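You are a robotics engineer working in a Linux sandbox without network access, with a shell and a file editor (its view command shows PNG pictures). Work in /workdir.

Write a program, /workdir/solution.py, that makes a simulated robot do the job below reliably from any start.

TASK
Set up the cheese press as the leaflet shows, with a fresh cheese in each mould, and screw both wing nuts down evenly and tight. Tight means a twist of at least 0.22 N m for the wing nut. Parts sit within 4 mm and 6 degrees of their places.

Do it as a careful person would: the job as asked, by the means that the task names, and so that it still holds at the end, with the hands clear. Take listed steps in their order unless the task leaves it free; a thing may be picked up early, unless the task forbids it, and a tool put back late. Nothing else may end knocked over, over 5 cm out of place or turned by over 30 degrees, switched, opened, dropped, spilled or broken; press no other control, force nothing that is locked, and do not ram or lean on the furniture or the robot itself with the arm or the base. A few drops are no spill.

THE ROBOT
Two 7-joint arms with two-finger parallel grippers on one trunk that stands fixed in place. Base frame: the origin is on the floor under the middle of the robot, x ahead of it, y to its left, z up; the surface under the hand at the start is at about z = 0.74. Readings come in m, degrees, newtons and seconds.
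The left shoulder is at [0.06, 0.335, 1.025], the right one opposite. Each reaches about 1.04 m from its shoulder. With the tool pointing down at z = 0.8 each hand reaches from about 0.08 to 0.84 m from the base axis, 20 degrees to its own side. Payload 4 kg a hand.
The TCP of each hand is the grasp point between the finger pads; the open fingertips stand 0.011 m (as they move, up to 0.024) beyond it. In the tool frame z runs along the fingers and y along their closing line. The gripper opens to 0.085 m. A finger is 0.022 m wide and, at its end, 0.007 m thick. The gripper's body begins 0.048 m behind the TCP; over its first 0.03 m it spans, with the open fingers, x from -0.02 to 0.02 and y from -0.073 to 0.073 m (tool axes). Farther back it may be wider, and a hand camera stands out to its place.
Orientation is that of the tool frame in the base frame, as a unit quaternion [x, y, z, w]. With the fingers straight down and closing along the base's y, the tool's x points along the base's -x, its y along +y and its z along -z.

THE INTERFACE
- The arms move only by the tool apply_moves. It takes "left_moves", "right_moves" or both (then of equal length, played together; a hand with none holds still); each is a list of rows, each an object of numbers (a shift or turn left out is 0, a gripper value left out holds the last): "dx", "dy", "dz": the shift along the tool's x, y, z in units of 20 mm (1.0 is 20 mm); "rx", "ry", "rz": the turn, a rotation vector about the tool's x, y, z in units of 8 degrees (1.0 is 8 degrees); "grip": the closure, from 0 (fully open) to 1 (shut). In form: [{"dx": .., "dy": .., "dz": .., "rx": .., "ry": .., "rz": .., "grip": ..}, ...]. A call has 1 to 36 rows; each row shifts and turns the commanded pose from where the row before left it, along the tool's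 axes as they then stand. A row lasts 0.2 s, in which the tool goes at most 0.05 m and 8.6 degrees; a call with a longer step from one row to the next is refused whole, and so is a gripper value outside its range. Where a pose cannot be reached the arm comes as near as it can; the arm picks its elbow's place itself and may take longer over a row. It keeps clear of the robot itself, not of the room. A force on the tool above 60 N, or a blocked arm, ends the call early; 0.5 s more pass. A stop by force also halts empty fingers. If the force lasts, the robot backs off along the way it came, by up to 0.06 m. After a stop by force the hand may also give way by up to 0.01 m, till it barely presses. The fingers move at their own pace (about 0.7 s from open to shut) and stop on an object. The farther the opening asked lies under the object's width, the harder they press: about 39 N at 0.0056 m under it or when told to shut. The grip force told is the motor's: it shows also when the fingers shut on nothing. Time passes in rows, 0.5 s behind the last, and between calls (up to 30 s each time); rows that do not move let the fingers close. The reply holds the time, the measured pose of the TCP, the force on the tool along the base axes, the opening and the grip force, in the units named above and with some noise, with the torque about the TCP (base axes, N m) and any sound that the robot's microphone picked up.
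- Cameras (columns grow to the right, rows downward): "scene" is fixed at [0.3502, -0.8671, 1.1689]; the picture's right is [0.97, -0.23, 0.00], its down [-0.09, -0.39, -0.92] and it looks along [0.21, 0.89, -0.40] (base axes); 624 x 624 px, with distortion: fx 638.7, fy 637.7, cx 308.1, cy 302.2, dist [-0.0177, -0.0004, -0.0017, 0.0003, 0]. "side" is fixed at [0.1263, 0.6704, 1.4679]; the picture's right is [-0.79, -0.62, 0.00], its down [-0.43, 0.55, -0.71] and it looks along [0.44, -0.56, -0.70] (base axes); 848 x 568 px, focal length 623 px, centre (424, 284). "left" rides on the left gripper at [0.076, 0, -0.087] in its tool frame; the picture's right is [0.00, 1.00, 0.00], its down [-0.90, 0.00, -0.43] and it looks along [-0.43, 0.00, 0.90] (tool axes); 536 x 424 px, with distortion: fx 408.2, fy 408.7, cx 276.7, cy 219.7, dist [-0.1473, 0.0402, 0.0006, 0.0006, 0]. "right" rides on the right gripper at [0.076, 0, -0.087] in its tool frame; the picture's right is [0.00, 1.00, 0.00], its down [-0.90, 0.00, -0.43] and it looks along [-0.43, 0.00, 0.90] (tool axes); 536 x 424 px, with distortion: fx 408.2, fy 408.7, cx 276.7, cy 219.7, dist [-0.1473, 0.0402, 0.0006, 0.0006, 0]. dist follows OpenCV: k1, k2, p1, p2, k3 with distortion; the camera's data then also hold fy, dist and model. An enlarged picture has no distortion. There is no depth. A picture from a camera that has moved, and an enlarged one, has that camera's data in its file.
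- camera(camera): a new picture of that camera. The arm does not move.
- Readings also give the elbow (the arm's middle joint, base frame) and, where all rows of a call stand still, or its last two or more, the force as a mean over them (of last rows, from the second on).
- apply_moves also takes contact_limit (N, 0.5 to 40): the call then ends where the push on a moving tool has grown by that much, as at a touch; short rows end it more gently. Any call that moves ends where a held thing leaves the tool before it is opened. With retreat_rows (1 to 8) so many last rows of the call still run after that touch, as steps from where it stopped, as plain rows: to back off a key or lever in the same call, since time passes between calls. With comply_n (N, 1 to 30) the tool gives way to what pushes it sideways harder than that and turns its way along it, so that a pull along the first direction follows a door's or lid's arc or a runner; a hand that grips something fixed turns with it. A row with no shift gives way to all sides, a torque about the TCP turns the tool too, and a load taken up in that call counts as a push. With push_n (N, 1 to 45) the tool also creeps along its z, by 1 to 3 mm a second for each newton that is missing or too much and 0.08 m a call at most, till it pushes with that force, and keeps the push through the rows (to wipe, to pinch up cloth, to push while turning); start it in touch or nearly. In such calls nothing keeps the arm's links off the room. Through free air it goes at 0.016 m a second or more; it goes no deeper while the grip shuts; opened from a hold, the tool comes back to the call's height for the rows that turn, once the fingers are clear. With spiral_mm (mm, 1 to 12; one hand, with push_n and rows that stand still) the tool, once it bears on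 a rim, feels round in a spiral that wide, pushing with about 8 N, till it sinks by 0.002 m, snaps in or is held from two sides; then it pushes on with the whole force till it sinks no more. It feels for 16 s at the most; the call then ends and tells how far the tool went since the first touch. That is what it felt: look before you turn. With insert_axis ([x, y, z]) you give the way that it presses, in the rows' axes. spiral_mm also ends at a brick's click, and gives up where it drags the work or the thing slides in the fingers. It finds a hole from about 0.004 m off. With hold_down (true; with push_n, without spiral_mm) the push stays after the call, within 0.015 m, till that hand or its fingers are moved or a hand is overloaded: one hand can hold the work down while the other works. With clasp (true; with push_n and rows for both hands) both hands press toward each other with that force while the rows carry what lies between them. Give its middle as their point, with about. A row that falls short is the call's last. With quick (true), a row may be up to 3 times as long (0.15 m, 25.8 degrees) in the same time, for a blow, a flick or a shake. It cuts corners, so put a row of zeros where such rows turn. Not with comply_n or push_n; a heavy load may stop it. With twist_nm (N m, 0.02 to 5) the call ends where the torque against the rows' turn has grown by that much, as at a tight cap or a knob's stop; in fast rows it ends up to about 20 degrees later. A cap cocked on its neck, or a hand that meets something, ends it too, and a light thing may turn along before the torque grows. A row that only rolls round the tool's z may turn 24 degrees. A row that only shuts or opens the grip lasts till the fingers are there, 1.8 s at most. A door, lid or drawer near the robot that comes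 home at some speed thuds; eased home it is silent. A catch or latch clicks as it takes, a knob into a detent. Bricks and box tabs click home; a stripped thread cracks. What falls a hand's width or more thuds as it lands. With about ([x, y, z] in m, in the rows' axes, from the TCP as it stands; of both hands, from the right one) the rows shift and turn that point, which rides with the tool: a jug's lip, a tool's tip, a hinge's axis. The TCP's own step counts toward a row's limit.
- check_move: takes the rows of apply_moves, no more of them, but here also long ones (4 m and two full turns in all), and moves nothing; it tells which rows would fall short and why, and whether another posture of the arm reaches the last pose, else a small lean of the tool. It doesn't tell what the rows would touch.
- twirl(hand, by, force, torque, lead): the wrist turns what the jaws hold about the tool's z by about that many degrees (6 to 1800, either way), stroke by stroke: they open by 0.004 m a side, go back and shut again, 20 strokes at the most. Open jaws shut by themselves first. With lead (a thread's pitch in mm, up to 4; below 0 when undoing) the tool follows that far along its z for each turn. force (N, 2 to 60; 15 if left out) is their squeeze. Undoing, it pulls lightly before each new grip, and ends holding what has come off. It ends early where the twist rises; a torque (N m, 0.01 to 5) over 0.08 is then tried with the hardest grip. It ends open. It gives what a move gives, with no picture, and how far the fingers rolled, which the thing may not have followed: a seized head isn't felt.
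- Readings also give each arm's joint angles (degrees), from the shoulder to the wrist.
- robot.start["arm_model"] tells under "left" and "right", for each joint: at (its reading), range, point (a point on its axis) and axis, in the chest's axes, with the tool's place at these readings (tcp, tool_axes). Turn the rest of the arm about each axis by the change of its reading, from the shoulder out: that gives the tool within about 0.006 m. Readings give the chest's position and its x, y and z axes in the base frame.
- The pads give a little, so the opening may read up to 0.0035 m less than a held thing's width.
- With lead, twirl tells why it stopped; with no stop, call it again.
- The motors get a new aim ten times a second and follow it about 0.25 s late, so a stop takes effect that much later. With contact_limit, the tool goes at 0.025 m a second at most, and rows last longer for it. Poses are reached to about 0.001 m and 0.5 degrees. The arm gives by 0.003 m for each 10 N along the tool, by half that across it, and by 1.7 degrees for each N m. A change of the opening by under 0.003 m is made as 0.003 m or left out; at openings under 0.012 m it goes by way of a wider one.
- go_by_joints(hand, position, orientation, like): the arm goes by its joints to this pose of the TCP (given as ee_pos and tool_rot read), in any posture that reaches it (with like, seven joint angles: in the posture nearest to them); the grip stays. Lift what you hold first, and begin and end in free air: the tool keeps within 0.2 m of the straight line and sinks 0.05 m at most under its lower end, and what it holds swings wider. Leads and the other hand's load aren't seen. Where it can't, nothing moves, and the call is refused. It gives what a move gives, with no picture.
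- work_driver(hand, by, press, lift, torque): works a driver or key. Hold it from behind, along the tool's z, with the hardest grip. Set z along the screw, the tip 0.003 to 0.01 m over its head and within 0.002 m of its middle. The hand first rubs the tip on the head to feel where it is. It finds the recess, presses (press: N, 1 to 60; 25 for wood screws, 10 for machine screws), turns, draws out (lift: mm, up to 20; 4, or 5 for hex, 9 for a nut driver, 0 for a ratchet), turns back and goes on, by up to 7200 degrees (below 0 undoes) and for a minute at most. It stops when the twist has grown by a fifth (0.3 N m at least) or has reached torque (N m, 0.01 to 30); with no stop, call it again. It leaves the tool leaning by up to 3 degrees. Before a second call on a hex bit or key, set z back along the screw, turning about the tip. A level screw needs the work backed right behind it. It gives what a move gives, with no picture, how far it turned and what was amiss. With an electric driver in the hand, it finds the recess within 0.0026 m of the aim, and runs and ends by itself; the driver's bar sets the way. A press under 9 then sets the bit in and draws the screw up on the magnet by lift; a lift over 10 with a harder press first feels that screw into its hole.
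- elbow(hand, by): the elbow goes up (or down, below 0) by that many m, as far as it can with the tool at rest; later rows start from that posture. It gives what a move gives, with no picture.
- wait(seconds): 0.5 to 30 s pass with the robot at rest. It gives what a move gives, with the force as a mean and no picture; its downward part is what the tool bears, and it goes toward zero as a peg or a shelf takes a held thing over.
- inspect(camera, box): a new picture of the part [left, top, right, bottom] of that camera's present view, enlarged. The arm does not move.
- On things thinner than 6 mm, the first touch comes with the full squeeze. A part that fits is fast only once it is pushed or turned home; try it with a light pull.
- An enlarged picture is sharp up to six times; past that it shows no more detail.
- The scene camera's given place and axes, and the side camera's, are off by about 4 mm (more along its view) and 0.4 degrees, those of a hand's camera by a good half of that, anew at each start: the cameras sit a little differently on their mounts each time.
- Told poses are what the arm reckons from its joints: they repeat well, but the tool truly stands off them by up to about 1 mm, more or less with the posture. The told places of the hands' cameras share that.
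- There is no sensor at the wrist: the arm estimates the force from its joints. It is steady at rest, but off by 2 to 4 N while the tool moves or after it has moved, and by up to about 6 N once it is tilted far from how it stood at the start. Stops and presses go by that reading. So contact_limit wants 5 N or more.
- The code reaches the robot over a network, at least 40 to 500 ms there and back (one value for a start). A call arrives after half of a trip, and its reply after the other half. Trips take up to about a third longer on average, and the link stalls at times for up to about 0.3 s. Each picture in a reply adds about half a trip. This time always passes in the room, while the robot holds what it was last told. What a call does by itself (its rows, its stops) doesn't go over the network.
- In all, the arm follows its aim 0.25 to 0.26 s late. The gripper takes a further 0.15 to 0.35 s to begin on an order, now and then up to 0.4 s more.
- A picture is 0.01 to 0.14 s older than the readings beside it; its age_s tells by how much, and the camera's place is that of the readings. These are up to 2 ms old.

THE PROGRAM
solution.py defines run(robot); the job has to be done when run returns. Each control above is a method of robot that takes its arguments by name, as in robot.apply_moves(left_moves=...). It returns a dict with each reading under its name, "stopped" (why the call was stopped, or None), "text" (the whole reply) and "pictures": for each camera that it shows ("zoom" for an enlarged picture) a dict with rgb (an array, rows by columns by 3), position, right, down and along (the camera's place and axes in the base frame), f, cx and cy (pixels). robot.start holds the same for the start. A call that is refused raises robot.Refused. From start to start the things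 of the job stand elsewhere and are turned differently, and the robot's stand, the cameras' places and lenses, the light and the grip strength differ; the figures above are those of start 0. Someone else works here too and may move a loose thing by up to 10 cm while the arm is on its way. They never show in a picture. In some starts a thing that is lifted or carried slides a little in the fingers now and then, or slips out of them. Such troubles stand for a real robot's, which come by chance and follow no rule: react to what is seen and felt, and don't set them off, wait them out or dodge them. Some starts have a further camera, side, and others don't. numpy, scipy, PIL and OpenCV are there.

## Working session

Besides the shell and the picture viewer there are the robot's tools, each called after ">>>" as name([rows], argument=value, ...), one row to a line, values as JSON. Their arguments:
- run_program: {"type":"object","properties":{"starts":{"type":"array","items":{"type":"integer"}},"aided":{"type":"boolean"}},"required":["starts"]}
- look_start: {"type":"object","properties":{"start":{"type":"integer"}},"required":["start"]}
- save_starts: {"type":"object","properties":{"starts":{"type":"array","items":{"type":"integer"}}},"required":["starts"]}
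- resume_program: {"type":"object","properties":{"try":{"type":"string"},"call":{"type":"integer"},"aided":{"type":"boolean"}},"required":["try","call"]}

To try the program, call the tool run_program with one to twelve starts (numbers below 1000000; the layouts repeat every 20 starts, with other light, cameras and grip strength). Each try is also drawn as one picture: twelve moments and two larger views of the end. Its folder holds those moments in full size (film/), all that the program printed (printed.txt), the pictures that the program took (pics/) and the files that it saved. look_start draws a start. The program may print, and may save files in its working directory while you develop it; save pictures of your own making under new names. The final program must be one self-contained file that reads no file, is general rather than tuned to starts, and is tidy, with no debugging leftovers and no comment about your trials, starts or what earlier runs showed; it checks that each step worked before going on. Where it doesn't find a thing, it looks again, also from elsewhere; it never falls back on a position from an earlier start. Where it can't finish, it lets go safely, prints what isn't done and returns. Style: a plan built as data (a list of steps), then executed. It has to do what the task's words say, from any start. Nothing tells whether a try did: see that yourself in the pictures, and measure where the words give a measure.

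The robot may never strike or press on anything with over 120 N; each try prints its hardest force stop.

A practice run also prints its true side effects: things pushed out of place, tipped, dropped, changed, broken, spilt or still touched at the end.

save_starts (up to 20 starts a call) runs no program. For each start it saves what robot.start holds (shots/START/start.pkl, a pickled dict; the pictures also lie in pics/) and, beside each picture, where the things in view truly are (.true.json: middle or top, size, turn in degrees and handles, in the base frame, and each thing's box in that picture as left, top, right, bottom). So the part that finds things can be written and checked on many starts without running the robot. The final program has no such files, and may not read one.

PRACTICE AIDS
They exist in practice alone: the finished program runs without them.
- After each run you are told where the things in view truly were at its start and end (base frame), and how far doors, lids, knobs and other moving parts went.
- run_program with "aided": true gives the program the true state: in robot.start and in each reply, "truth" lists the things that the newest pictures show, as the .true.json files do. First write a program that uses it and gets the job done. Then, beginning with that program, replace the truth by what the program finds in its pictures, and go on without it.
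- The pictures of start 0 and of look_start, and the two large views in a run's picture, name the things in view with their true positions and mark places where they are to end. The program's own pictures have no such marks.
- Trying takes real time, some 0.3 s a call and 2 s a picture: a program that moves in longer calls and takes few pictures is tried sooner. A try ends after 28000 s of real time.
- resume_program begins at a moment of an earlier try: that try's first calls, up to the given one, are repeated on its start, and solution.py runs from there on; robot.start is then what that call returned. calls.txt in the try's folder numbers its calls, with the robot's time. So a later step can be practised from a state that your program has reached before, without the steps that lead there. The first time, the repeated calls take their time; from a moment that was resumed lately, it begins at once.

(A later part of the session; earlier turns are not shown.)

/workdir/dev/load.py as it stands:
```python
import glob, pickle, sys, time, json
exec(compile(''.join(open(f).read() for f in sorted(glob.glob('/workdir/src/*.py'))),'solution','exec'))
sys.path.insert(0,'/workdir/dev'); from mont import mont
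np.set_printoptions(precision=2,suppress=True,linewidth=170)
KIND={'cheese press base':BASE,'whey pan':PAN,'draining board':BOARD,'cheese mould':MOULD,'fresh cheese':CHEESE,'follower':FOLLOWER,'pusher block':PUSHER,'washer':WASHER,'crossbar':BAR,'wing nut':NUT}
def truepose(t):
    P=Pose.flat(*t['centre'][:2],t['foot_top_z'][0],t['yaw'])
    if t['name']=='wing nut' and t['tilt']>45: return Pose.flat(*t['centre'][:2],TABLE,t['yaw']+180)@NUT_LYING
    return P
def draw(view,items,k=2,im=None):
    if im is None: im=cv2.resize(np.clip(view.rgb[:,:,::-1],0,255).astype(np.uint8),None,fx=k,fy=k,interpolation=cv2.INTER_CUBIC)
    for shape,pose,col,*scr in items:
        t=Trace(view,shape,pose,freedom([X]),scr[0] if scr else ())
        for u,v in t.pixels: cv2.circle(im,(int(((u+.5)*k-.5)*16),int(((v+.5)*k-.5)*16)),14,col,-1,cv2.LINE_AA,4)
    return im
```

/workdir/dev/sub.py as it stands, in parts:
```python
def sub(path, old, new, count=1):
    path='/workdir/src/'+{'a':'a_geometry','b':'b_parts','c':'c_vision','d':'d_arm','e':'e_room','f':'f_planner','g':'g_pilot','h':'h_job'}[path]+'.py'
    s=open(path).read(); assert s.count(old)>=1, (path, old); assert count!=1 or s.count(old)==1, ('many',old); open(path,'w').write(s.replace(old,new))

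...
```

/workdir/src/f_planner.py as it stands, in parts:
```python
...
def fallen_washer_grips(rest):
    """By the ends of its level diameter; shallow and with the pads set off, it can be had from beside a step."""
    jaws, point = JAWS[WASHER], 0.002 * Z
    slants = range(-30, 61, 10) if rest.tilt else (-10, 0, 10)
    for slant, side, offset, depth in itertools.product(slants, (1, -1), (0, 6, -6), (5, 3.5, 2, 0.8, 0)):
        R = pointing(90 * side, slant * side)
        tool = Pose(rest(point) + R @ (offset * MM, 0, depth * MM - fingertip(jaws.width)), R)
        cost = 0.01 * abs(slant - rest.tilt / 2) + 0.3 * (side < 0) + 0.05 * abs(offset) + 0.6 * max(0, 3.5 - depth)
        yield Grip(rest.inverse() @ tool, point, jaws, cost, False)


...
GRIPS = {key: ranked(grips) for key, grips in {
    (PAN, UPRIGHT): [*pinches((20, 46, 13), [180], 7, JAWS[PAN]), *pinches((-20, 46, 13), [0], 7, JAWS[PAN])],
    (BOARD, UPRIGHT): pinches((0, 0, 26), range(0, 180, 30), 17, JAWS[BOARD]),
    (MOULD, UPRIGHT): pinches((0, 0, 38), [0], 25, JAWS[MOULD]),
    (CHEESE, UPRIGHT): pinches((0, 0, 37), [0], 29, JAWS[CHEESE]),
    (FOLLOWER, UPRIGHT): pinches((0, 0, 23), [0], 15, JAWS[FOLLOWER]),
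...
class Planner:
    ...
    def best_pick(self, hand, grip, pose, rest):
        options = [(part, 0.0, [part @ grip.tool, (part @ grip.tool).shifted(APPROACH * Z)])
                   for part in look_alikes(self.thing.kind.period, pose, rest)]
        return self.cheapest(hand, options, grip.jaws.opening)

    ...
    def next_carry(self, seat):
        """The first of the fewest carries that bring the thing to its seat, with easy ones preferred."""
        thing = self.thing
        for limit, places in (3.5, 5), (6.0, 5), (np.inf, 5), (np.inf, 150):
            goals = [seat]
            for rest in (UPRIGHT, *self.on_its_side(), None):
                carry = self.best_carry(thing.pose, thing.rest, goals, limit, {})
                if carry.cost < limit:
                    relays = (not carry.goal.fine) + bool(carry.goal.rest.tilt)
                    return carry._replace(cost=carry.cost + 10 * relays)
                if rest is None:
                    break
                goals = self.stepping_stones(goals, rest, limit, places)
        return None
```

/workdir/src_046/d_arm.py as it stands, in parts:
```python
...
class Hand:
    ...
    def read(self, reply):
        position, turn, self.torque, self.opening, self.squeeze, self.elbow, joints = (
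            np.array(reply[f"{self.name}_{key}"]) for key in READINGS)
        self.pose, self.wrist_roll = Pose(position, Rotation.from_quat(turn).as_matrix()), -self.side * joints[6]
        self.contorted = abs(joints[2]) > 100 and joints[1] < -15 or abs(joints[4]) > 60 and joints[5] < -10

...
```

```bash
cd /workdir; cat src/g_pilot.py; cat dev/chaos.py; cat dev/build.py
```

```text
# ---------------------------------------------------------------------- getting about and looking

OVER_PARTS, OVER_PRESS = TABLE + 0.058, TABLE + ROD_TOP + 0.007
STRAIGHT_DOWN = 25.5
SURVEY = (0.40, 0.14), (0.68, 0.14), (0.68, 0.42), (0.40, 0.42)
# Each round looks from so far ahead and outward of the last, asks for less, and allows for a deeper shade.
SURVEY_ROUNDS = (0, 0, 0.33, 1), (-0.06, 0.07, 0.29, 2), (0.03, -0.08, 0.25, 3)
SIDESTEPS = sorted(itertools.product((0, 0.02, 0.045, -0.025), (0, -0.03, 0.03, -0.07, 0.07)), key=norm)
CONVINCING, LIKELY, CLEAR = 0.33, 0.47, 0.55
# How far a held part may turn about its own axes: as a rule, and when it has slid.
PLAY = {PAN: [(0, 0, 0.5), (0, 0, 1.5)], BAR: [(0, 0, 0.5), (0, 0, 1.5)],
        BOARD: [(0, 0, 3), (0, 0, 9)], NUT: [(0, 7, 5), (0, 8, 20)]}


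class Missing(Trouble):
    """A thing is not where it was last seen."""

    def __init__(self, thing):
        super().__init__(f"the {thing.kind.name} is not where it was")
        self.thing = thing


class Pilot:
    """Takes the hands round the room without touching anything, and keeps the room up to date."""

    def __init__(self, robot):
        self.hands = Hand(robot, "left", 1), Hand(robot, "right", -1)
        self.room, self.poor_views = Room(), []

    def legs(self, hand, goal):
        """Up, across and down; a load is carried no higher than it takes to clear what is in its way."""
        obstacles, turn = self.room.obstacles(), hand.turn_to(goal)
        spare = min(0.02, (norm(level(goal.p - hand.aim.p)) + 0.003 * abs(turn)) / 5)
        poses = list(map(hand.line(hand.aim, goal, turn), SHARES))
        line = np.array([pose.p for pose in poses])
        points = line + (self.room.detour(line) if hand.load else 0)
        if hand.load:
            points[:, 2] = line[:, 2].min()
        spares = np.minimum(spare, 0.007 + norm(points[:, None, :2] - points[[0, -1], :2]).min(1) / 6)
        needs = [hand.raised(Pose(point, pose.R), obstacles, TABLE + 2 * spare, least).p[2]
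                 for point, pose, least in zip(points, poses, spares)]
        needs[0], needs[-1] = max(needs[0], line[0, 2]), max(needs[-1], line[-1, 2])
        points[:, 2] = (needs - (norm(points[:, None, :2] - points[:, :2]) - 0.035).clip(0)).max(1)
        start, end = Pose(points[0], hand.aim.R), Pose(points[-1], goal.R)
        legs = [hand.way(hand.aim, start, step=0.025), hand.way(hand.aim, goal, turn, detour=points - line),
                hand.way(end, goal, step=0.016)]
        return [leg for leg, rise in zip(legs, (start.p - hand.aim.p, Z, end.p - goal.p)) if rise[2] > 1e-6]

    def follow(self, hand, goal, opening):
        """Goes to a pose with the elbow kept up; where the tool leans far, it halts on the way to lift it."""
        poses = [pose for leg in self.legs(hand, goal) for pose in leg + leg[-1:]]
        stretch = 9 if max(goal.R[2, 2], hand.aim.R[2, 2]) > -0.82 else len(poses)
        for first in range(0, len(poses), stretch):
            hand.play(poses[first:first + stretch], opening)
            hand.lift_elbow()

    def go(self, hand, goal, opening=None):
        """Goes to a pose. An empty hand whose arm is wound up, before the way or after it, unwinds it first."""
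        far = norm(goal.p - hand.aim.p) > 0.12 or norm(turn_of(hand.aim.R.T @ goal.R)) > 25
        for again in (False, True):
            if far and hand.contorted and not hand.load and hand.posture(goal)[5] > 25:
                hand.unwind()
            elif again:
                break
            self.follow(hand, goal, opening)

    def come_over(self, hand, goal):
        """Goes to stand above a pose, if it is more than a small correction away."""
        if norm(level(goal.p - hand.aim.p)) > 0.006:
            self.go(hand, goal.shifted(max(0, hand.aim.p[2] - goal.p[2]) * Z))

    def park(self, hand):
        if not hand.parked:
            self.go(hand, Pose((0.38, 0.44 * hand.side, 1.06), pointing(180)))
            hand.parked = True

    def travel(self, hand, goal, opening=None):
        """Goes to a pose with the other hand out of the way."""
        for other in self.hands:
            if other is not hand:
                self.park(other)
        self.go(hand, goal, opening)

    def vantage(self, hand, work, things, floor, opening=None):
        """A clear pose near the place of work from which the camera tells best where the things are."""
        obstacles, ahead = self.room.obstacles(), unit(level(-work.R[:, 0]))
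        best = np.inf, None
        for back, aside in SIDESTEPS:
            tool = work.shifted(aside * np.cross(Z, ahead) - back * ahead)
            cost = 0.006 * np.hypot(back, aside)
            if cost > best[0] - 0.0006:
                break
            tool = hand.leaned(hand.raised(tool, obstacles, floor, 0.002, opening))
            sight = Sight(hand.lens, tool @ hand.mount, hand.in_the_way(tool, opening))
            cost += 0.002 * sum(norm(sight.camera.p - place) < 0.018 for place in self.poor_views)
            for thing in things:
                free = on_table(thing.kind, thing.rest, 0.005, 3)
                trace = Trace(sight, thing.kind.shape, thing.pose, free, self.room.screens(thing))
                seen = trace.weights.sum() / thing.kind.shape.edges[:, 6].sum()
                cost += (3 * doubt_of(thing.kind.shape, thing.pose, free, trace.firmness())
                         + 0.005 * norm(sight.camera.p - thing.pose.p) + 0.003 * max(0, 0.5 - seen)) / len(things)
            best = min(best, (cost, tool), key=lambda option: option[0])
        return best[1]

    def locate(self, views, thing, shift=0.005, turn=3):
        """Corrects a thing's pose from views, the newest of which has to show it."""
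        shape, screens, options = thing.kind.shape, self.room.screens(thing), []
        for leeway, merit in (1, 1.15), (2.5, 1):
            for rest in (NUT_LYING, NUT_SLUMPED) if thing.rest.tilt else (thing.rest,):
                guess = thing.pose @ thing.rest.inverse() @ rest
                free = on_table(thing.kind, rest, leeway * shift, leeway * turn)
                if rest is NUT_LYING:
                    free = np.vstack([free, freedom(turns=[20 * guess.R[:, 2]])])
                found = fit(views[-1:], shape, guess, free, screens)
                options.append((merit * found.quality, found, rest))
            _, found, rest = max(options, key=lambda option: option[0])
            if found.quality > CLEAR:
                break
        if found.quality < CONVINCING or found.doubt > 0.001:
            self.poor_views.append(views[-1].camera.p)
            raise Missing(thing)
        if len(views) > 1:
            found = fit(views, shape, found.pose, on_table(thing.kind, rest, 0.002, 1), screens)
        thing.rest = NUT_ROLLED if rest is NUT_LYING and abs(found.pose.R[2, 0]) > 0.1 else rest
        self.room.place(thing, levelled(found.pose, rest))

    def examine(self, views, thing):
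        """Corrects the pose of a loose thing that may not lie as it should."""
        kind, screens = thing.kind, self.room.screens(thing)
        found = fit(views, kind.shape, thing.pose, anyhow(kind, thing.pose, 0.008, 10), screens)
        if not thing.awry:
            plain = fit(views, kind.shape, thing.pose, on_table(kind, thing.rest, 0.005, 6), screens)
            if plain.quality > min(CLEAR, found.quality / 1.25):
                return self.locate(views, thing)
        found = fit(views, kind.shape, found.pose, anyhow(kind, found.pose, 0.005, 8), screens)
        if found.quality < LIKELY or found.doubt > 0.0025 or not self.room.may_lie(thing, found.pose, 0.007):
            raise Missing(thing)
        thing.lie_awry(found.pose)
        flat = levelled(thing.pose, thing.rest)
        height = flat.p[2] - thing.rest.p[2] - TABLE
        if thing.rest in kind.rests and abs(height) < 0.004 and abs(thing.pose.tilt - thing.rest.tilt) < 12:
            thing.pose, thing.awry = flat.shifted(-height * Z), False

    def look_closely(self, thing, yaw=180):
        """A view of a thing from near by, taken by the empty hand that is nearer to it."""
        hand = min(self.hands, key=lambda hand: (bool(hand.load), norm(hand.shoulder - thing.pose.p)))
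        work = Pose(thing.pose.p + 0.06 * Z, pointing(yaw))
        self.travel(hand, self.vantage(hand, work, [thing], OVER_PARTS, 0.07), 0.07)
        return hand.look()[0]

    def check_hold(self, hand, view, tool):
        """Corrects from a view how the part sits in the fingers; tells whether it was made out there."""
        thing, grip, held = hand.load
        taken, (usual, slid) = tool @ grip.tool.inverse(), PLAY.get(thing.kind, [(0, 0, 0)] * 2)
        pinch, (across, closing, down) = taken(grip.point), tool.R.T
        view.screens, options = view.screens[:1], []
        for pose, shift, swing, play, merit in [(tool @ held, 0.002, 1.5, usual, 1.08),
                                                (tool @ held, 0.008, 12, slid, 1),
                                                (taken.shifted(0.003 * down), 0.008, 12, slid, 1)]:
            turns = [swing * closing] + [turn for turn in (pose.R * play).T if turn.any()]
            free = freedom([shift * across, shift / 2 * down, 0.0006 * closing], turns, pose.p - pinch)
            found = fit([view], thing.kind.shape, pose, free, self.room.screens(thing))
            risen = (pinch - found.pose(grip.point)) @ down > 0.003
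            options.append((merit * found.quality * (0.85 if risen else 1), found))
        _, found = max(options, key=lambda option: option[0])
        if found.quality > CONVINCING:
            hand.load = hand.load._replace(pose=tool.inverse() @ found.pose)
        elif hand.squeeze < 1:
            raise Slipped(f"the {thing.kind.name} is no longer between the fingers")
        else:
            self.poor_views.append(view.camera.p)
        view.screens = hand.in_the_way(tool)
        return found.quality > CONVINCING

    def off_the_rods(self, view, bar):
        """Whether a view shows the base swung out from under the crossbar, which is held at this pose."""
        base = self.room.base
        found = fit([view], BASE.shape, base.pose, on_table(BASE, UPRIGHT, 0.014, 8), self.room.screens(base))
        rods = likest(BASE, found.pose, bar)(RODS)
        return found.quality > CONVINCING and norm((rods - bar(RODS))[:, :2]).max() > 0.012

    def look_down(self, hand, x, y, height, yaw=180, opening=FULL_OPENING):
        """A view from straight above a place."""
        tool = Pose(R=pointing(yaw, STRAIGHT_DOWN))
        self.travel(hand, tool.shifted((x, y, height) - tool(hand.mount.p)), None if hand.load else opening)
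        return hand.look()[0]

    def amiss(self, hand, thing, side):
        """The shift and the turn that a part lacks to its place over the base, from one view of both."""
        base, kind = self.room.base, thing.kind
        view = self.look_down(hand, *base.pose(0.06 * Y)[:2], 1.08, base.pose.yaw + 90, None)
        press = fit([view], BASE.shape, base.pose, on_table(BASE, UPRIGHT, 0.007, 3), self.room.screens(base))
        part = fit([view], kind.shape, thing.pose, on_table(kind, UPRIGHT, 0.006, 4), self.room.screens(thing))
        if min(press.quality, part.quality) < CONVINCING:
            return np.zeros(3), 0.0
        turn = wrap(press.pose.yaw - part.pose.yaw, kind.period) if kind.period else 0.0
        return level(press.pose(side * STACK * X) - part.pose.p), turn

    def make_out(self, thing, find, gloom):
        """Looks closely from two sides at a place where a lost thing may be; tells whether it is there."""
        thing.assume(find)
        middle, foot = thing.middle, thing.skin[:, 2].min() - TABLE
        views = [self.look_closely(thing, yaw) for yaw in (135, 225)]
        thing.pose = None
        finds = self.room.whereabouts(views, thing, middle, 0.04, (foot - 0.03, foot + 0.03), gloom)
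        if finds and finds[0].merit > 0.41:
            thing.assume(finds[0])
            with contextlib.suppress(Missing):
                self.examine(views, thing)
                self.room.note_table()
                return True
        thing.pose = None
        return False

    def follow_up(self, thing, finds, gloom=1):
        """Tries the three likeliest places for a lost thing."""
        tried = []
        for find in finds:
            place = find.pose(thing.kind.shape.middle)
            if find.merit > 0.34 and len(tried) < 3 and all(norm(level(place - other)) > 0.035 for other in tried):
                if self.make_out(thing, find, gloom):
                    return
                tried.append(place)

    def look_round(self, near):
        """Views from above of all round a point."""
        x, y = near[:2].clip((0.33, -0.5), (0.68, 0.5))
        hand = min(self.hands, key=lambda hand: (bool(hand.load), -hand.side * y))
        y = hand.side * max(hand.side * y, -0.15)
        return [self.look_down(hand, x + dx, y + dy, 1.17) for dx, dy in ((-0.05, 0.05), (-0.05, -0.05), (0.03, 0))]

    def search(self, wanted):
        """Looks for things that are not known: first round where they were, then all over, from new places."""
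        strays = [thing for thing in wanted if thing.last_seen is not None]
        for thing in strays:
            near, heights = thing.last_seen, (0, thing.last_seen[2] - TABLE + 0.025)
            self.follow_up(thing, self.room.whereabouts(self.look_round(near), thing, near, 0.15, heights))
        for ahead, outward, least, gloom in SURVEY_ROUNDS:
            wanted = [thing for thing in wanted if not thing.pose]
            if wanted:
                views = [self.look_down(hand, x + ahead, (y + outward) * hand.side, 1.19)
                         for hand in self.hands for x, y in SURVEY]
                self.room.take_stock(views, [thing for thing in wanted if thing not in strays], least, gloom)
                for thing in (thing for thing in wanted if thing in strays):
                    finds = self.room.whereabouts(views, thing, thing.last_seen, 1.0, gloom=gloom)
                    self.follow_up(thing, finds, gloom)
        return [thing for thing in wanted if not thing.pose]

    def find_press(self):
        """Finds the base again, and with it all that stands on it."""
        room, before = self.room, self.room.base.pose
        for hand in self.hands:
            hand.rise(max(0, 1.03 - hand.aim.p[2]))
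        views = self.look_round(before.p)
        seats = {part: before.inverse() @ part.pose for part in room.press}
        for part in seats:
            part.pose = None
        finds = [find for find in room.whereabouts(views, room.base, before.p, 0.15)
                 if find.merit > 0.36 and not find.awry]
        for part, seat in seats.items():
            part.pose = (likest(BASE, finds[0].pose, before) if finds else before) @ seat
        if not finds:
            raise Trouble("the press is not made out")

# own deliberate drops, to practise the recovery
import random as _rnd
_P=0.4; _KINDS=None
class _C: rng=None; armed=False; n=0
def _go(s,hand,goal,opening=None):
    if _C.rng is None: _C.rng=_rnd.Random(int(hand.robot.start['left_ee_pos'][0]*1e4)+int(hand.robot.start['pictures']['left']['rgb'].sum())%1000)
    far=norm(level(goal.p-hand.aim.p))>.08
    if hand.load and far and (not _KINDS or hand.load.thing.kind in _KINDS) and getattr(hand.load.thing,'drops',0)<1 and _C.rng.random()<_P:
        hand.load.thing.drops=1; _C.armed=True
    try: _go0(s,hand,goal,opening)
    finally: _C.armed=False
_go0=Pilot.go; Pilot.go=_go
_send0=Hand.send
def _send(s,rows,**k):
    if _C.armed and len(rows)>5:
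        _C.armed=False; n=len(rows); i=int(n*_C.rng.uniform(.1,1) if _C.rng.random()<.5 else n*_C.rng.uniform(.5,.9)); i=max(0,min(i-2,n-1))
        rows=rows[:i+5]; rows[i]['grip']=float(1-min(FULL_OPENING,s.load.grip.jaws.width+.02)/FULL_OPENING); _say('DROP',s.load.thing.kind.name,'row',i,'of',n); _D.since-=25
        try: return _send0(s,rows,**k)
        finally: s.resync()
    return _send0(s,rows,**k)
Hand.send=_send
import sys, glob, base64, zlib
src=''.join(open(f).read() for f in sorted(glob.glob('/workdir/src/*.py')))
a=dict(x.split('=') for x in sys.argv[1:] if '=' in x)
if 'final' not in sys.argv:
    resume={}
    for item in filter(None,a.get('resume','').split(',')):
        run,call=item.split(':'); line=[l for l in open(f'/workdir/runs/{run}/calls.txt') if l.split()[0]==call][0]
        resume[float(line.split()[1])]=(int(call),base64.b64encode(zlib.compress(open(f'/workdir/runs/{run}/state_{call}.pkl','rb').read())))
    src+='\n'+open('/workdir/dev/pick.py').read()+open('/workdir/dev/footer.py').read()+'_STOP=%s\n_RESUME=%r\n'%(a.get('stop',99),resume)
    if 'extra' in a: src+=open(a['extra']).read()
compile(src,'s','exec'); open('/workdir/solution.py','w').write(src)
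```

```bash
cd /workdir; nproc; cat dev/sub.py; ls shots | tr '\n' ' '; python - <<'E'
exec(open('dev/sub.py').read())
sub('f','''    slants = range(-30, 61, 10) if rest.tilt else (-10, 0, 10)
    for slant, side, offset, depth in itertools.product(slants, (1, -1), (0, 6, -6), (5, 3.5, 2, 0.8, 0)):
''','''    slants, sides = (range(-30, 46, 15), (1, -1)) if rest.tilt else ((-10, 0, 10), (1,))
    for slant, side, offset, depth in itertools.product(slants, sides, (0, 6, -6), (4, 2, 0.5)):
''')
sub('f','''        thing = self.thing
        for limit, places in''','''        thing = self.thing
        picks = itertools.product(self.hands, GRIPS[thing.kind, thing.rest])
        if all(self.best_pick(hand, grip, thing.pose, thing.rest)[0] == np.inf for hand, grip in picks):
            return None
        for limit, places in''')
E
for s in 0 3 8 12; do (OMP_NUM_THREADS=1 timeout 500 python dev/p5.py t was 8 $s > /tmp/p5_$s.txt 2>&1 &) ; done; sleep 240; cat /tmp/p5_{0,3,8,12}.txt
```

```text
2
def sub(path, old, new, count=1):
    path='/workdir/src/'+{'a':'a_geometry','b':'b_parts','c':'c_vision','d':'d_arm','e':'e_room','f':'f_planner','g':'g_pilot','h':'h_job'}[path]+'.py'
    s=open(path).read(); assert s.count(old)>=1, (path, old); assert count!=1 or s.count(old)==1, ('many',old); open(path,'w').write(s.replace(old,new))

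def between(f,start,end,new):
    f='/workdir/src/'+[n for n in __import__('os').listdir('/workdir/src') if n.startswith(f+'_')][0]; a=open(f).read(); i=a.index(start); j=a.index(end,i); open(f,'w').write(a[:i]+new+a[j:])
0 1 10 11 12 13 14 15 16 17 18 19 2 3 4 5 6 7 8 9 0 12 0 washer u 0.0 tilt 29 z 749 awry by washer_rest 0 OK 11.8 5s
0 12 1 washer u 0.6 tilt 0 z 742 flat by washer_rest 18 OK 1.1 1s
0 12 2 washer u 0.0 tilt 26 z 754 awry by washer_rest -1 OK 11.7 6s
0 12 3 washer u 0.3 tilt 0 z 742 flat by washer_rest 14 OK 0.7 1s
0 12 4 washer u 0.0 tilt 20 z 747 awry by washer_rest -1 OK 13.1 6s
0 12 5 washer u 0.7 tilt 0 z 742 flat by base 3 NONE 5s
0 12 6 washer u 0.0 tilt 23 z 755 awry by washer_rest -1 OK 11.0 8s
0 12 7 washer u 0.8 tilt 11 z 772 awry by base 1 NONE 9s
0 13 0 washer u 0.0 tilt 0 z 750 awry by washer_rest -0 OK 1.2 1s
0 13 1 washer u 0.9 tilt 0 z 886 awry by crossbar -0 OK 0.1 0s
0 13 2 washer u 0.0 tilt 18 z 746 awry by washer_rest -1 OK 11.4 4s
0 13 3 washer u 0.4 tilt 12 z 887 awry by washer -1 OK 1.2 0s
0 13 4 washer u 0.0 tilt 34 z 757 awry by washer_rest -0 OK 10.9 6s
0 13 5 washer u 0.5 tilt 90 z 779 awry by base -0 NONE 1s
0 13 6 washer u 0.0 tilt 21 z 754 awry by washer_rest -1 OK 10.8 5s
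0 13 7 washer u 0.4 tilt 39 z 775 awry by base 0 NONE 1s
3 12 0 washer u 0.0 tilt 36 z 757 awry by washer_rest -1 OK 11.0 6s
3 12 1 washer u 0.9 tilt 0 z 886 awry by crossbar 0 OK 0.1 0s
3 12 2 washer u 0.0 tilt 22 z 748 awry by washer_rest -0 OK 12.0 4s
3 12 3 washer u 0.8 tilt 0 z 887 awry by crossbar 1 OK 0.4 1s
3 12 4 washer u 0.0 tilt 37 z 760 awry by washer_rest -1 OK 10.8 7s
3 12 5 washer u 0.5 tilt 0 z 742 flat by base 1 NONE 8s
3 12 6 washer u 0.0 tilt 38 z 751 awry by washer_rest 0 OK 11.4 7s
3 12 7 washer u 0.7 tilt 0 z 742 flat by base 6 NONE 7s
3 13 0 washer u 0.0 tilt 26 z 749 awry by washer_rest -0 OK 11.4 4s
3 13 1 washer u 1.0 tilt 35 z 775 awry by base -0 NONE 1s
3 13 2 washer u 0.0 tilt 1 z 751 awry by washer_rest 0 OK 2.2 1s
3 13 3 washer u 0.7 tilt 0 z 886 awry by crossbar -0 OK 0.1 0s
3 13 4 washer u 0.0 tilt 0 z 742 flat by washer_rest 1 OK 10.6 5s
3 13 5 washer u 0.5 tilt 10 z 889 awry by washer -0 OK 0.7 0s
3 13 6 washer u 0.0 tilt 35 z 754 awry by washer_rest 1 OK 10.9 5s
3 13 7 washer u 0.7 tilt 0 z 886 awry by crossbar -0 OK 0.5 0s
8 12 0 washer u 0.0 tilt 25 z 746 awry by washer_rest -1 OK 11.7 5s
8 12 1 washer u 0.5 tilt 23 z 748 awry by washer_rest -1 NONE 1s
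8 12 2 washer u 0.0 tilt 23 z 747 awry by washer_rest -1 OK 11.7 6s
8 12 3 washer u 0.5 tilt 13 z 744 awry by washer_rest -1 NONE 5s
8 12 4 washer u 0.0 tilt 29 z 757 awry by washer -0 OK 11.3 10s
8 12 5 washer u 0.9 tilt 0 z 886 awry by base -0 OK 0.1 0s
8 12 6 washer u 0.0 tilt 45 z 758 awry by washer_rest -1 OK 11.9 7s
8 12 7 washer u 0.3 tilt 29 z 749 awry by washer_rest -1 OK 13.7 11s
8 13 0 washer u 0.0 tilt 35 z 751 awry by washer_rest 0 OK 11.9 5s
8 13 1 washer u 0.8 tilt 88 z 796 awry by draining_board -0 OK 11.9 7s
8 13 2 washer u 0.0 tilt 20 z 747 awry by washer_rest 0 OK 10.8 3s
8 13 3 washer u 0.7 tilt 0 z 886 awry by crossbar 0 OK 0.3 0s
8 13 4 washer u 0.0 tilt 39 z 751 awry by washer_rest -1 OK 11.5 5s
8 13 5 washer u 0.7 tilt 26 z 785 awry by draining_board 1 NONE 0s
8 13 6 washer u 0.0 tilt 2 z 748 awry by washer_rest -2 OK 0.3 0s
8 13 7 washer u 0.4 tilt 90 z 781 awry by base 1 OK 11.2 4s
12 12 0 washer u 0.0 tilt 33 z 750 awry by washer_rest -1 OK 12.1 5s
12 12 1 washer u 0.8 tilt 0 z 769 awry by base 1 NONE 4s
12 12 2 washer u 0.0 tilt 21 z 746 awry by washer_rest -1 OK 12.5 4s
12 12 3 washer u 0.6 tilt 0 z 742 flat by base 2 NONE 5s
12 12 4 washer u 0.0 tilt 35 z 758 awry by washer_rest 0 OK 10.9 8s
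12 12 5 washer u 0.3 tilt 0 z 742 flat by washer_rest 15 OK 1.2 2s
12 12 6 washer u 0.0 tilt 1 z 751 awry by washer_rest 1 OK 0.5 1s
12 12 7 washer u 0.7 tilt 61 z 779 awry by base 1 OK 10.7 7s
12 13 0 washer u 0.0 tilt 37 z 750 awry by washer_rest -0 OK 11.7 5s
12 13 1 washer u 0.7 tilt 63 z 789 awry by draining_board -1 NONE 1s
12 13 2 washer u 0.0 tilt 13 z 745 awry by washer_rest 0 OK 0.9 1s
12 13 3 washer u 0.9 tilt 0 z 887 awry by crossbar 1 OK 0.1 0s
12 13 4 washer u 0.0 tilt 40 z 750 awry by washer_rest -1 OK 12.3 7s
12 13 5 washer u 0.7 tilt 0 z 885 awry by crossbar -1 OK 0.7 1s
12 13 6 washer u 0.0 tilt 4 z 749 awry by washer_rest -1 OK 0.9 1s
12 13 7 washer u 0.7 tilt 0 z 886 awry by crossbar -0 OK 0.5 1s
```

```bash
cd /workdir; cat dev/x4.py; echo ------; cat dev/footer.py; echo -----; cat src/d_arm.py
```

```text
PLAN[1:]=fittings(NUT, BOTH, ROD_END, x=0, z=-3.4, entry=4, swing=120, guides=[ROD_END])
_wrap(Hand,'grasp',None,lambda s,r,j:_say('   grasp',r,s.opening,[(t['tilt'],t['foot_top_z']) for t in _D.truth if t['name']=='wing nut' and norm(t['centre']-s.pose.p)<.04]))
------


# ================= development footer =================
import sys as _sys, time as _time, traceback as _tb, os as _os
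_NAME={BASE:'cheese press base',PAN:'whey pan',BOARD:'draining board',MOULD:'cheese mould',CHEESE:'fresh cheese',FOLLOWER:'follower',PUSHER:'pusher block',WASHER:'washer',BAR:'crossbar',NUT:'wing nut',ROD_END:'cheese press base'}
class _D: since=0; guard=170; n=-1; calls=0; truth=[]; clock=0; log=None; fits=None; pic=None
def _say(*a): print(_D.calls,'%.0fs'%_D.clock,*a,file=_D.log,flush=True)
def _f(v,k=1000,n=1): return '('+' '.join('%.*f'%(n,x*k) for x in np.atleast_1d(v))+')'
class _Robot:
    def __init__(s,r): s.r,s.start,s.Refused=r,r.start,r.Refused
    def __getattr__(s,name):
        def call(**kw):
            _D.calls+=1; _D.since+=1
            if _D.since>_D.guard: _say('GUARD'); print('GUARD'); raise _Stop
            try: r=getattr(s.r,name)(**kw)
            except s.Refused as e: _say('REFUSED',e); raise
            _D.clock=r.get('clock',_D.clock); _D.reply=r
            if 'truth' in r: _D.truth=r['truth']
            if r.get('pictures') and name!='apply_moves': k,p=list(r['pictures'].items())[0]; _D.n+=1; _D.pic=(_D.n,k,{a:b for a,b in p.items() if a!='rgb'})
            if r.get('stopped'):
                h='left' if 'left_moves' in kw else 'right'; _say('   stop',r['stopped'][:95].replace('the force on the tool changed by as much as was asked','CONTACT').split(';')[0],'F',r[h+'_ft_force'],'Tz',r[h+'_ft_torque'][2])
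            if name in('apply_moves','elbow','go_by_joints'):
                h=kw.get('hand') or ('left' if 'left_moves' in kw else 'right'); print(_D.calls,name[:5],h,len(kw.get(h+'_moves',[])),_f(np.array(r[h+'_ee_pos']),1000,0),'yaw %.0f'%yaw_and_lean(Rotation.from_quat(r[h+'_tool_rot']).as_matrix())[0],_f(yaw_and_lean(Rotation.from_quat(r[h+'_tool_rot']).as_matrix())[1][:2],1,0),'q',r[h+'_joint angles'],'elbow',_f(np.array(r[h+'_elbow']),1000,0),file=_D.joints,flush=True)
                if 'fell short' in r['text'] or 'falls short' in r['text']: print(r['text'],file=_D.joints,flush=True)
            for k in r:
                if any(w in k for w in('sound','hear','micro')): _say('   SOUND',k,r[k])
            return r
        return call
def _err(kind,pose):
    T=[t for t in _D.truth if t['name']==_NAME.get(kind)]
    if not T: return '',None
    if kind is ROD_END:
        t=T[0]; c=min((Pose.flat(*t['centre'][:2],TABLE,t['yaw'])(np.array([s*ROD,0,ROD_TOP])) for s in(-1,1)),key=lambda c:norm(c-pose.p)); return 'err'+_f(pose.p-c),t
    c=pose(kind.shape.bounds.mean(0)); t=min(T,key=lambda t:norm(c-t['centre'])); yaw=bearing(pose.R[:,2])+90 if pose.tilt>60 else pose.yaw
    return 'err'+_f(c-t['centre'])+(' dyaw %.1f'%wrap(yaw-t['yaw'],180) if kind.period else '')+' tilt %.1f/%d'%(pose.tilt,t['tilt']),t
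_fit=fit
def fit(views,shape,guess,free,screens=()):
    F=_fit(views,shape,guess,free,screens); who=_sys._getframe(1).f_code.co_name; kind=[k for k in _NAME if k.shape is shape]
    if who not in('take_stock','whereabouts'):
        e,t=_err(kind[0],F.pose) if kind else ('',None)
        _say('  ','#%d'%_D.n,who,kind[0].name if kind else 'pads','q %.2f seen %.2f doubt %.2f dist %.0f'%(F.quality,F.seen,F.doubt*1000,norm(views[0].camera.p-guess.p)*1000),'moved',_f(F.pose.p-guess.p),_f(turn_of(F.pose.R@guess.R.T),1),e)
        _pk.dump(_dumps(dict(who=who,pic=_D.pic,camera=views[0].camera,vscreens=views[0].screens,shape=shape,guess=guess,free=free,screens=list(screens),fit=F,truth=t),globals()),_D.fits); _D.fits.flush()
    return F
def _wrap(cls,name,before=None,after=None):
    f=getattr(cls,name)
    def g(s,*a,**k):
        if before: before(s,*a,**k)
        r=f(s,*a,**k)
        if after: after(s,r,*a,**k)
        return r
    setattr(cls,name,g)
def _tool(t): y,l=yaw_and_lean(t.R); return '%s yaw %.0f lean %.0f'%(_f(t.p,1000,0),y,norm(l))
_wrap(Job,'pick_up',lambda s,c:_say(' pick',c.thing.kind.name,c.hand.name,'cost %.1f'%c.cost,_tool(c.pick@c.grip.tool),'->',_tool(resting_pose(c.goal,c.grip.tool.inverse())),'fine' if c.goal.fine else 'table'),lambda s,r,c:_say('   held' if r else '   replan',c.hand.opening,c.hand.squeeze))
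_wrap(Hand,'feel',None,lambda s,r,g,*a:_say('   feel off',_f(s.pose.p-g.p),'rot',_f(turn_of(s.pose.R@g.R.T),1),'F',np.array(_D.reply[s.name+'_ft_force'])))
_wrap(Job,'stroke',None,lambda s,r,nut,*a:_say(' stroke y %.0f'%(nut.pose.p[1]*1000),_f(a,1),'z %.2f'%(nut.pose.p[2]*1000),'twist %.2f turned %.0f'%r,_err(NUT,nut.pose)[0]))
_wrap(Job,'recover',lambda s,t:_say('TROUBLE',type(t).__name__,t))
_wrap(Room,'take_stock',None,lambda s,r,views,wanted,*a:_say(' stock',*['%s:%s'%(t.kind.name[:6],_err(t.kind,t.pose)[0][3:].split(')')[0]+')' if t.pose else 'NONE') for t in wanted]))
def _save(job,r,step,*a):
    if step in PLAN:
        i=PLAN.index(step); _D.since=0; _D.guard=250 if i>14 else 170; _say('DONE',i,step.words,'cpu %.0f'%_time.process_time()); open('state_%d.pkl'%_D.calls,'wb').write(_dumps((i+1,job),globals(),{'robot':job.hands[0].robot}))
        if i>=_STOP: raise _Stop
class _Stop(Exception): pass
_wrap(Job,'perform',None,_save)
_run=run
def run(robot):
    global Job,PLAN
    np.set_printoptions(precision=1,suppress=True); _D.log=open('log.txt','w'); _D.fits=open('fits.pkl','wb'); _D.joints=open('joints.txt','w'); robot=_Robot(robot)
    try:
        if _RESUME and robot.start['clock']>1:
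            import zlib,base64; _D.calls,blob=_RESUME[min(_RESUME,key=lambda c:abs(c-robot.start['clock']))]; _D.truth=robot.start.get('truth',[])
            first,job=_loads(zlib.decompress(base64.b64decode(blob)),globals(),{'robot':robot}); setbacks=(Trouble,robot.Refused)
            for step in PLAN[first:]: job.perform(step,setbacks)
        else: _run(robot)
    except _Stop: pass
    except Exception: _say(_tb.format_exc()); print(_tb.format_exc()[-900:])
_wrap(View,'__init__',lambda s,picture,*a:setattr(s,'picture',picture))
def _stray(s,r,views,thing,*a):
    T=[t for t in _D.truth if t['name']==_NAME.get(thing.kind) and not any(o.kind is thing.kind and o is not thing and norm(o.middle-t['centre'])<.012 for o in s.known())]; out=[]
    for f in r:
        c=f.pose(thing.kind.shape.middle)
        if len(out)<3 and all(norm(c-o[0])>.01 or abs(f.pose.tilt-o[1].pose.tilt)>20 for o in out): out.append((c,f))
    _say(' stray',len(views),thing.kind.name,'truly',*['%s tilt %d'%(_f(np.array(t['centre']),1000,0),t['tilt']) for t in T],*['| %.2f e%.0f t%d%s'%(f.merit,1000*min([norm(c-t['centre']) for t in T],default=-.001),f.pose.tilt,'a'*f.awry) for c,f in out],'cpu %.0f'%(_time.process_time()-_D.t0))
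    if len(views)<5: open('stray_%d.pkl'%_D.calls,'wb').write(_dumps((s,thing,[(v.picture,v.camera,v.screens) for v in views],a,T),globals()))
_wrap(Room,'whereabouts',lambda *a:setattr(_D,'t0',_time.process_time()),_stray)
_wrap(Job,'choose',lambda s,seat:any(t.awry or t.last_seen is not None and t.rest.tilt for t in s.room.loose(seat.kind)) and open('choose_%d.pkl'%_D.calls,'wb').write(_dumps((s,seat),globals(),{'robot':s.hands[0].robot})))
_wrap(Hand,'settle_on',lambda s,aim,limits:_say('   short:',_D.reply['text'][:1500].replace('\n',' ')) if norm(s.pose.p-aim.p)>.006 and not limits else None)

def _trueoff(kind,side):
    B=[t for t in _D.truth if t['name']=='cheese press base']; T=[t for t in _D.truth if t['name']==_NAME[kind]]
    if not(B and T): return ''
    b=likest(BASE,Pose.flat(*B[0]['centre'][:2],TABLE,B[0]['yaw']),Pose(R=spin(Z,90))); p=b(side*STACK*X); t=min(T,key=lambda t:norm(level(p-t['centre'])))
    return 'true'+_f((p-t['centre'])[:2])+(' %.0f'%wrap(b.yaw-t['yaw'],180) if kind.period else '')
_wrap(Pilot,'amiss',None,lambda s,r,h,thing,side:_say(' AMISS',thing.kind.name,side,h.name,_f(r[0][:2]),'%.1f'%r[1],_trueoff(thing.kind,side)))
-----


# ---------------------------------------------------------------------------------------- arms

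UPPER_ARM, FOREARM = 0.4208, 0.3143
NEAREST, FARTHEST = 0.26, 0.727
SHARPEST = np.cos(np.radians(112))
ROW_KEYS = "dx", "dy", "dz", "rx", "ry", "rz"
READINGS = "ee_pos", "tool_rot", "ft_torque", "grip_width", "finger_force", "elbow", "joint angles"
LET_GO = "left the tool"
SAG = 0.035
SHARES = np.linspace(0, 1, 21)
FREE_AIR = 1.14

Load = namedtuple("Load", "thing grip pose")


class Slipped(Trouble):
    """The held part has left the fingers."""


class Short(Trouble):
    """An arm has not got to where it was sent."""

    def __init__(self, hand, gap):
        super().__init__(f"the {hand.name} arm fell {gap / MM:.0f} mm short")
        self.hand = hand


def pointing(yaw, pitch=0.0):
    """The tool pointing down; at yaw 0 its camera is toward the robot, and pitch raises the camera."""
    return spin(Z, yaw) @ spin(Y, pitch) @ np.diag([-1.0, 1.0, -1.0])


def yaw_and_lean(R):
    lean = unit(np.array([R[1, 2], -R[0, 2], 0])) * np.degrees(np.arccos(min(-R[2, 2], 1)))
    return bearing(-(spin(lean, -1) @ R)[:, 0]), lean


class Hand:
    """One arm with its gripper and camera; aim is the pose that it was last told to hold."""

    def __init__(self, robot, name, side):
        self.robot, self.name, self.side = robot, name, side
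        self.shoulder = np.array(robot.start["chest position"]) + (0.06, 0.335 * side, 0)
        self.lens = robot.start["pictures"][name]
        self.load, self.parked = None, False
        self.read(robot.start)
        self.resync()
        self.told_mount = self.mount = self.pose.inverse() @ camera_pose(self.lens)

    def read(self, reply):
        position, turn, self.torque, self.opening, self.squeeze, self.elbow, joints = (
            np.array(reply[f"{self.name}_{key}"]) for key in READINGS)
        self.pose, self.wrist_roll = Pose(position, Rotation.from_quat(turn).as_matrix()), -self.side * joints[6]
        self.contorted = abs(joints[2]) > 100 and joints[1] < -15 or abs(joints[4]) > 60 and joints[5] < -10

    def resync(self):
        self.aim, self.landings = self.pose, 1

    @property
    def downward(self):
        return (-self.aim.R[2]).tolist()

    def arm(self, pose):
        """The line from the shoulder to the wrist."""
        return pose.p - WRIST * pose.R[:, 2] - self.shoulder

    def heading(self, pose):
        """The wrist's roll: 0 with the camera away from the shoulder. It cannot pass through 180."""
        return wrap(yaw_and_lean(pose.R)[0] - bearing(self.arm(pose)) - 180)

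    def turn_to(self, goal):
        present = self.wrist_roll + wrap(self.heading(self.aim) - self.wrist_roll)
        return self.heading(goal) - present + wrap(bearing(self.arm(goal)) - bearing(self.arm(self.aim)))

    def forearm(self, pose):
        """The forearm's direction with the elbow up."""
        arm = self.arm(pose)
        reach = np.clip(norm(arm), NEAREST, FARTHEST)
        dip = np.degrees(np.arccos((reach ** 2 + FOREARM ** 2 - UPPER_ARM ** 2) / (2 * reach * FOREARM)))
        return spin(unit(np.array([-arm[1], arm[0], 0])), dip) @ unit(arm)

    def posture(self, pose):
        """The joint angles with the elbow up. Where the tool leans far out, the wrist is bent backward."""
        arm, forearm, tool = self.arm(pose), self.forearm(pose), pose.R[:, 2]
        upper, hinge = unit(arm - FOREARM * forearm), unit(np.cross(Z, arm))
        shoulder, elbow, wrist = np.degrees(np.arccos(np.clip([upper[2], upper @ forearm, forearm @ tool], -1, 1)))
        rolls = np.array([bearing(tool @ np.c_[np.cross(hinge, forearm), hinge]), -bearing(forearm @ pose.R)])
        if abs(rolls).min() > 50 and abs(rolls).max() > 140:
            rolls, wrist = wrap(rolls + 180), -wrist
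        swing, forearm_roll, tool_roll = self.side * np.r_[-bearing(arm), rolls]
        return np.array([swing, shoulder, 0, elbow, forearm_roll, wrist, tool_roll])

    def strain(self, pose):
        """How awkward a pose is for the arm; infinite if it is out of safe reach."""
        arm, across = self.arm(pose), -self.side * pose.p[1]
        reach = np.sqrt(arm @ arm)
        ahead = 0.19 if -self.side * arm[1] > 0.22 else 0.1
        if not NEAREST + 0.006 < reach < FARTHEST - 0.006 or pose.R[2, 2] > -0.42 or across > 0.22 or arm[0] < ahead:
            return np.inf
        heading = abs(self.heading(pose))
        if heading > 150 or self.forearm(pose) @ pose.R[:, 2] < SHARPEST + 0.04:
            return np.inf
        return (heading / 150) ** 4 + max(0, reach - 0.69) / 0.04 + max(0, 0.36 - reach) / 0.1 + 2 * max(0, across)

    def leaned(self, pose, pivot=None):
        """The pose, leaned just as far as it takes for the wrist to reach it and to bend to it."""
        for _ in range(25):
            arm, forearm = self.arm(pose), self.forearm(pose)
            excess = norm(arm) - np.clip(norm(arm), NEAREST, FARTHEST)
            overbent = SHARPEST - forearm @ pose.R[:, 2]
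            if abs(excess) > 0.0002:
                pose = pose.turned(-unit(np.cross(Z, arm)) * np.clip(150 * excess, -4, 4), pivot)
            elif overbent > 0.002:
                pose = pose.turned(unit(np.cross(pose.R[:, 2], forearm)) * 35 * overbent, pivot)
            else:
                break
        return pose

    def line(self, start, goal, turn=None):
        """The pose at any share of the straight way, on which the yaw changes by about turn."""
        (yaw, lean), (goal_yaw, goal_lean) = yaw_and_lean(start.R), yaw_and_lean(goal.R)
        turn = wrap(goal_yaw - yaw) if turn is None else turn + wrap(goal_yaw - yaw - turn)
        return lambda t: Pose(start.p + t * (goal.p - start.p),
                              spin(lean + t * (goal_lean - lean), 1) @ pointing(yaw + t * turn))

    def way(self, start, goal, turn=None, step=0.04, detour=np.zeros((len(SHARES), 3))):
        """Poses along the straight line or a detour from it, eased at both ends and at most step apart."""
        line = self.line(start, goal, turn)

        def at(t):
            return self.leaned(line(t).shifted([np.interp(t, SHARES, offsets) for offsets in detour.T]))

        poses = [at(t) for t in SHARES]
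        progress = np.cumsum([0] + [max(norm(b.p - a.p) / step, norm(turn_of(a.R.T @ b.R)) / 7.5, 1e-9)
                                    for a, b in zip(poses, poses[1:])])
        strides = np.ones(int(progress[-1] + 2) if progress[-1] > 0.5 else 1)
        strides[[0, -1]] = 0.5
        return [at(t) for t in np.interp(np.cumsum(strides) / strides.sum() * progress[-1], progress, SHARES)]

    def send(self, rows, **limits):
        reply = self.robot.apply_moves(**{self.name + "_moves": rows}, **limits)
        self.read(reply)
        self.parked = False
        stopped = reply["stopped"]
        if stopped:
            self.resync()
        if self.load and (LET_GO in (stopped or "") or not self.holds(self.load.grip.jaws.width)):
            raise Slipped(f"the {self.load.thing.kind.name} slipped out of the fingers")
        return stopped

    def holds(self, width):
        return max(width - 0.006, width / 3) < self.opening < width + 0.004

    def play(self, poses, opening=None, **limits):
        """Goes through the poses; tells whether one of the limits ended the move early."""
        for first in range(0, len(poses), 36):
            part, rows = poses[first:first + 36], []
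            for before, after in zip([self.aim] + part, part):
                step = before.inverse() @ after
                values = np.round(np.r_[step.p / 0.02, turn_of(step.R) / 8], 6)
                rows.append({key: float(value) for key, value in zip(ROW_KEYS, values)})
            if opening is not None:
                rows[0]["grip"] = float(1 - opening / FULL_OPENING)
            stopped = self.send(rows, **limits)
            if stopped and LET_GO in stopped:
                return self.move(poses[-1], **limits)
            if stopped and not limits:
                raise Trouble(f"the {self.name} arm stopped: {stopped}")
            if stopped:
                return True
            self.settle_on(part[-1], limits)
        return False

    def settle_on(self, aim, limits):
        """Follows the pose that the arm is holding, which shows in where it lands in free air."""
        self.aim = aim
        off, twist = self.pose.p - aim.p, turn_of(self.pose.R @ aim.R.T)
        if "push_n" in limits:
            self.resync()
        elif norm(off) > 0.006 or norm(twist) > 3:
            self.resync()
            raise Short(self, norm(off))
        elif not limits:
            self.landings = min(self.landings + 1, 5)
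            self.aim = aim.turned(twist / self.landings).shifted(off / self.landings)

    def move(self, goal, step=0.04, **limits):
        return self.play(self.way(self.aim, goal, step=step), **limits)

    def rise(self, height, step=0.012):
        self.move(self.aim.shifted(height * Z), step)

    def lift_elbow(self):
        """Raises the elbow if it has sunk to one side, where it could meet the furniture."""
        top = self.shoulder + self.arm(self.pose) - FOREARM * self.forearm(self.pose)
        if top[2] - self.elbow[2] > 0.04:
            self.read(self.robot.elbow(hand=self.name, by=float(top[2] - self.elbow[2])))

    def unwind(self):
        """Goes up as well as it can, and there by its joints into an easy posture if the robot finds a way."""
        for _ in range(8):
            if self.pose.p[2] < FREE_AIR - 0.02:
                with contextlib.suppress(Short):
                    self.rise(FREE_AIR - self.aim.p[2], 0.03)
        easy = Pose((0.42, 0.33 * self.side, FREE_AIR), pointing(180))
        with contextlib.suppress(self.robot.Refused):
            self.read(self.robot.go_by_joints(
                hand=self.name, position=easy.p.tolist(), orientation=Rotation.from_matrix(easy.R).as_quat().tolist(),
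                like=self.posture(easy).tolist()))
        self.resync()
        self.parked = False

    def feel(self, goal, limit=6):
        """Comes down onto the goal, gently at the end; tells how far from it something held the hand up."""
        height = max(0, self.aim.p[2] - goal.p[2])
        poses = [self.aim, goal.shifted(height * Z), goal.shifted(min(height, 0.009) * Z), goal]
        ways = [self.way(a, b, step=step) for a, b, step in zip(poses, poses[1:], (0.005, 0.005, 0.002))]
        touched = self.play(sum(ways, []), contact_limit=limit)
        return norm(self.pose.p - goal.p) if touched else self.pose.p[2] - goal.p[2]

    def wriggle(self):
        """Presses straight down and feels round in a spiral till the held part sinks."""
        self.send([{}, {}], push_n=5, spiral_mm=4, insert_axis=self.downward)
        self.resync()

    def screw_on(self, degrees):
        """Turns the held nut onto its thread, and off again unless it then holds against a light pull."""
        hub, steps = self.aim(self.load.pose.p), np.linspace(0, degrees, 17)[1:]
        self.play([self.aim.turned(-step * Z, hub) for step in steps], push_n=4, insert_axis=self.downward)
        start = self.aim
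        self.play([start.shifted(lift * MM * Z) for lift in (1, 2, 3, 4, 4)], contact_limit=15)
        if self.pose.p[2] > start.p[2] + 0.0016:
            self.play([self.aim.turned(step * Z, hub) for step in steps])
            raise Trouble("the wing nut has not taken on its thread")
        self.play([start.shifted(MM * Z)], contact_limit=15)

    def roll(self, degrees, pace):
        """The poses of a roll about the tool's own axis, clockwise as seen from above."""
        count = max(1, int(np.ceil(abs(degrees) / pace)))
        return [self.aim @ Pose(R=spin(Z, degrees * n / count)) for n in range(1, count + 1)]

    def open_to(self, opening):
        self.send([{"grip": float(1 - opening / FULL_OPENING)}])

    def grasp(self, jaws):
        """Shuts the fingers on a part; on a soft one a little tighter each time, till they just bear."""
        for tighter in (0, 0.0004, 0.0008, 0.0012) if jaws.squeeze else (0,):
            if tighter:
                self.open_to(jaws.width + 0.004)
            self.open_to(jaws.squeeze - tighter)
            self.send([{}] * 3)
            if self.squeeze > 1.9:
                return self.holds(jaws.width)
        return False

    def clearance(self, tool, obstacles, floor, opening=None):
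        """The room that the hand and its load have to spare at a pose."""
        gaps = obstacles.gaps(tool, hand_boxes(opening or self.opening), floor) - BOX_MARGINS
        if self.load:
            shape = self.load.thing.kind.shape
            sagging = shape.bounds - np.outer((1, 0), SAG * shape.size[0] * Z)
            gaps = np.r_[gaps, obstacles.gaps(tool @ self.load.pose, sagging[None], floor)]
        return gaps.min()

    def raised(self, tool, obstacles, floor, spare, opening=None):
        """The pose, raised just as far as it takes to have so much room to spare."""
        while (short := spare - self.clearance(self.leaned(tool), obstacles, floor, opening)) > 0:
            if tool.p[2] > 1.25:
                raise Trouble(f"there is no clear way for the {self.name} hand")
            tool = tool.shifted(np.clip(short + 0.0005, 0.002, 0.02) * Z)
        return tool

    def in_the_way(self, tool, opening=None):
        """What blocks the camera's view: the fingers, and the load if there is one."""
        screens = [(finger_shape(opening or self.opening), tool)]
        return screens + [(self.load.thing.kind.shape, tool @ self.load.pose)] if self.load else screens

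    def look(self, box=None):
        """A view from the hand's camera, enlarged if a box is given, and the tool's pose for it."""
        reply = self.robot.inspect(camera=self.name, box=box) if box else self.robot.camera(camera=self.name)
        picture, = reply["pictures"].values()
        tool = camera_pose(picture) @ self.told_mount.inverse()
        return View(picture, tool @ self.mount, self.in_the_way(tool)), tool

    def calibrate(self):
        """Finds where the camera truly sits from how it sees the hand's own pads."""
        offsets = []
        for opening in (0.045, 0.035, 0.025, 0.04, 0.03):
            self.open_to(opening)
            view, _ = self.look(box=[170, 225, 384, 395])
            view.camera, view.screens = self.told_mount, []
            found = fit([view], pad_strips(self.opening), Pose(), freedom(0.008 * np.eye(3)))
            if found.quality > 0.6:
                offsets.append(found.pose.p)
            if len(offsets) >= 2 and norm(offsets[-1] - offsets[-2]) < 0.0008:
                self.mount = self.told_mount.shifted(-np.mean(offsets[-2:], 0))
                return
        raise Trouble(f"the {self.name} camera does not make out its own fingers")
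```

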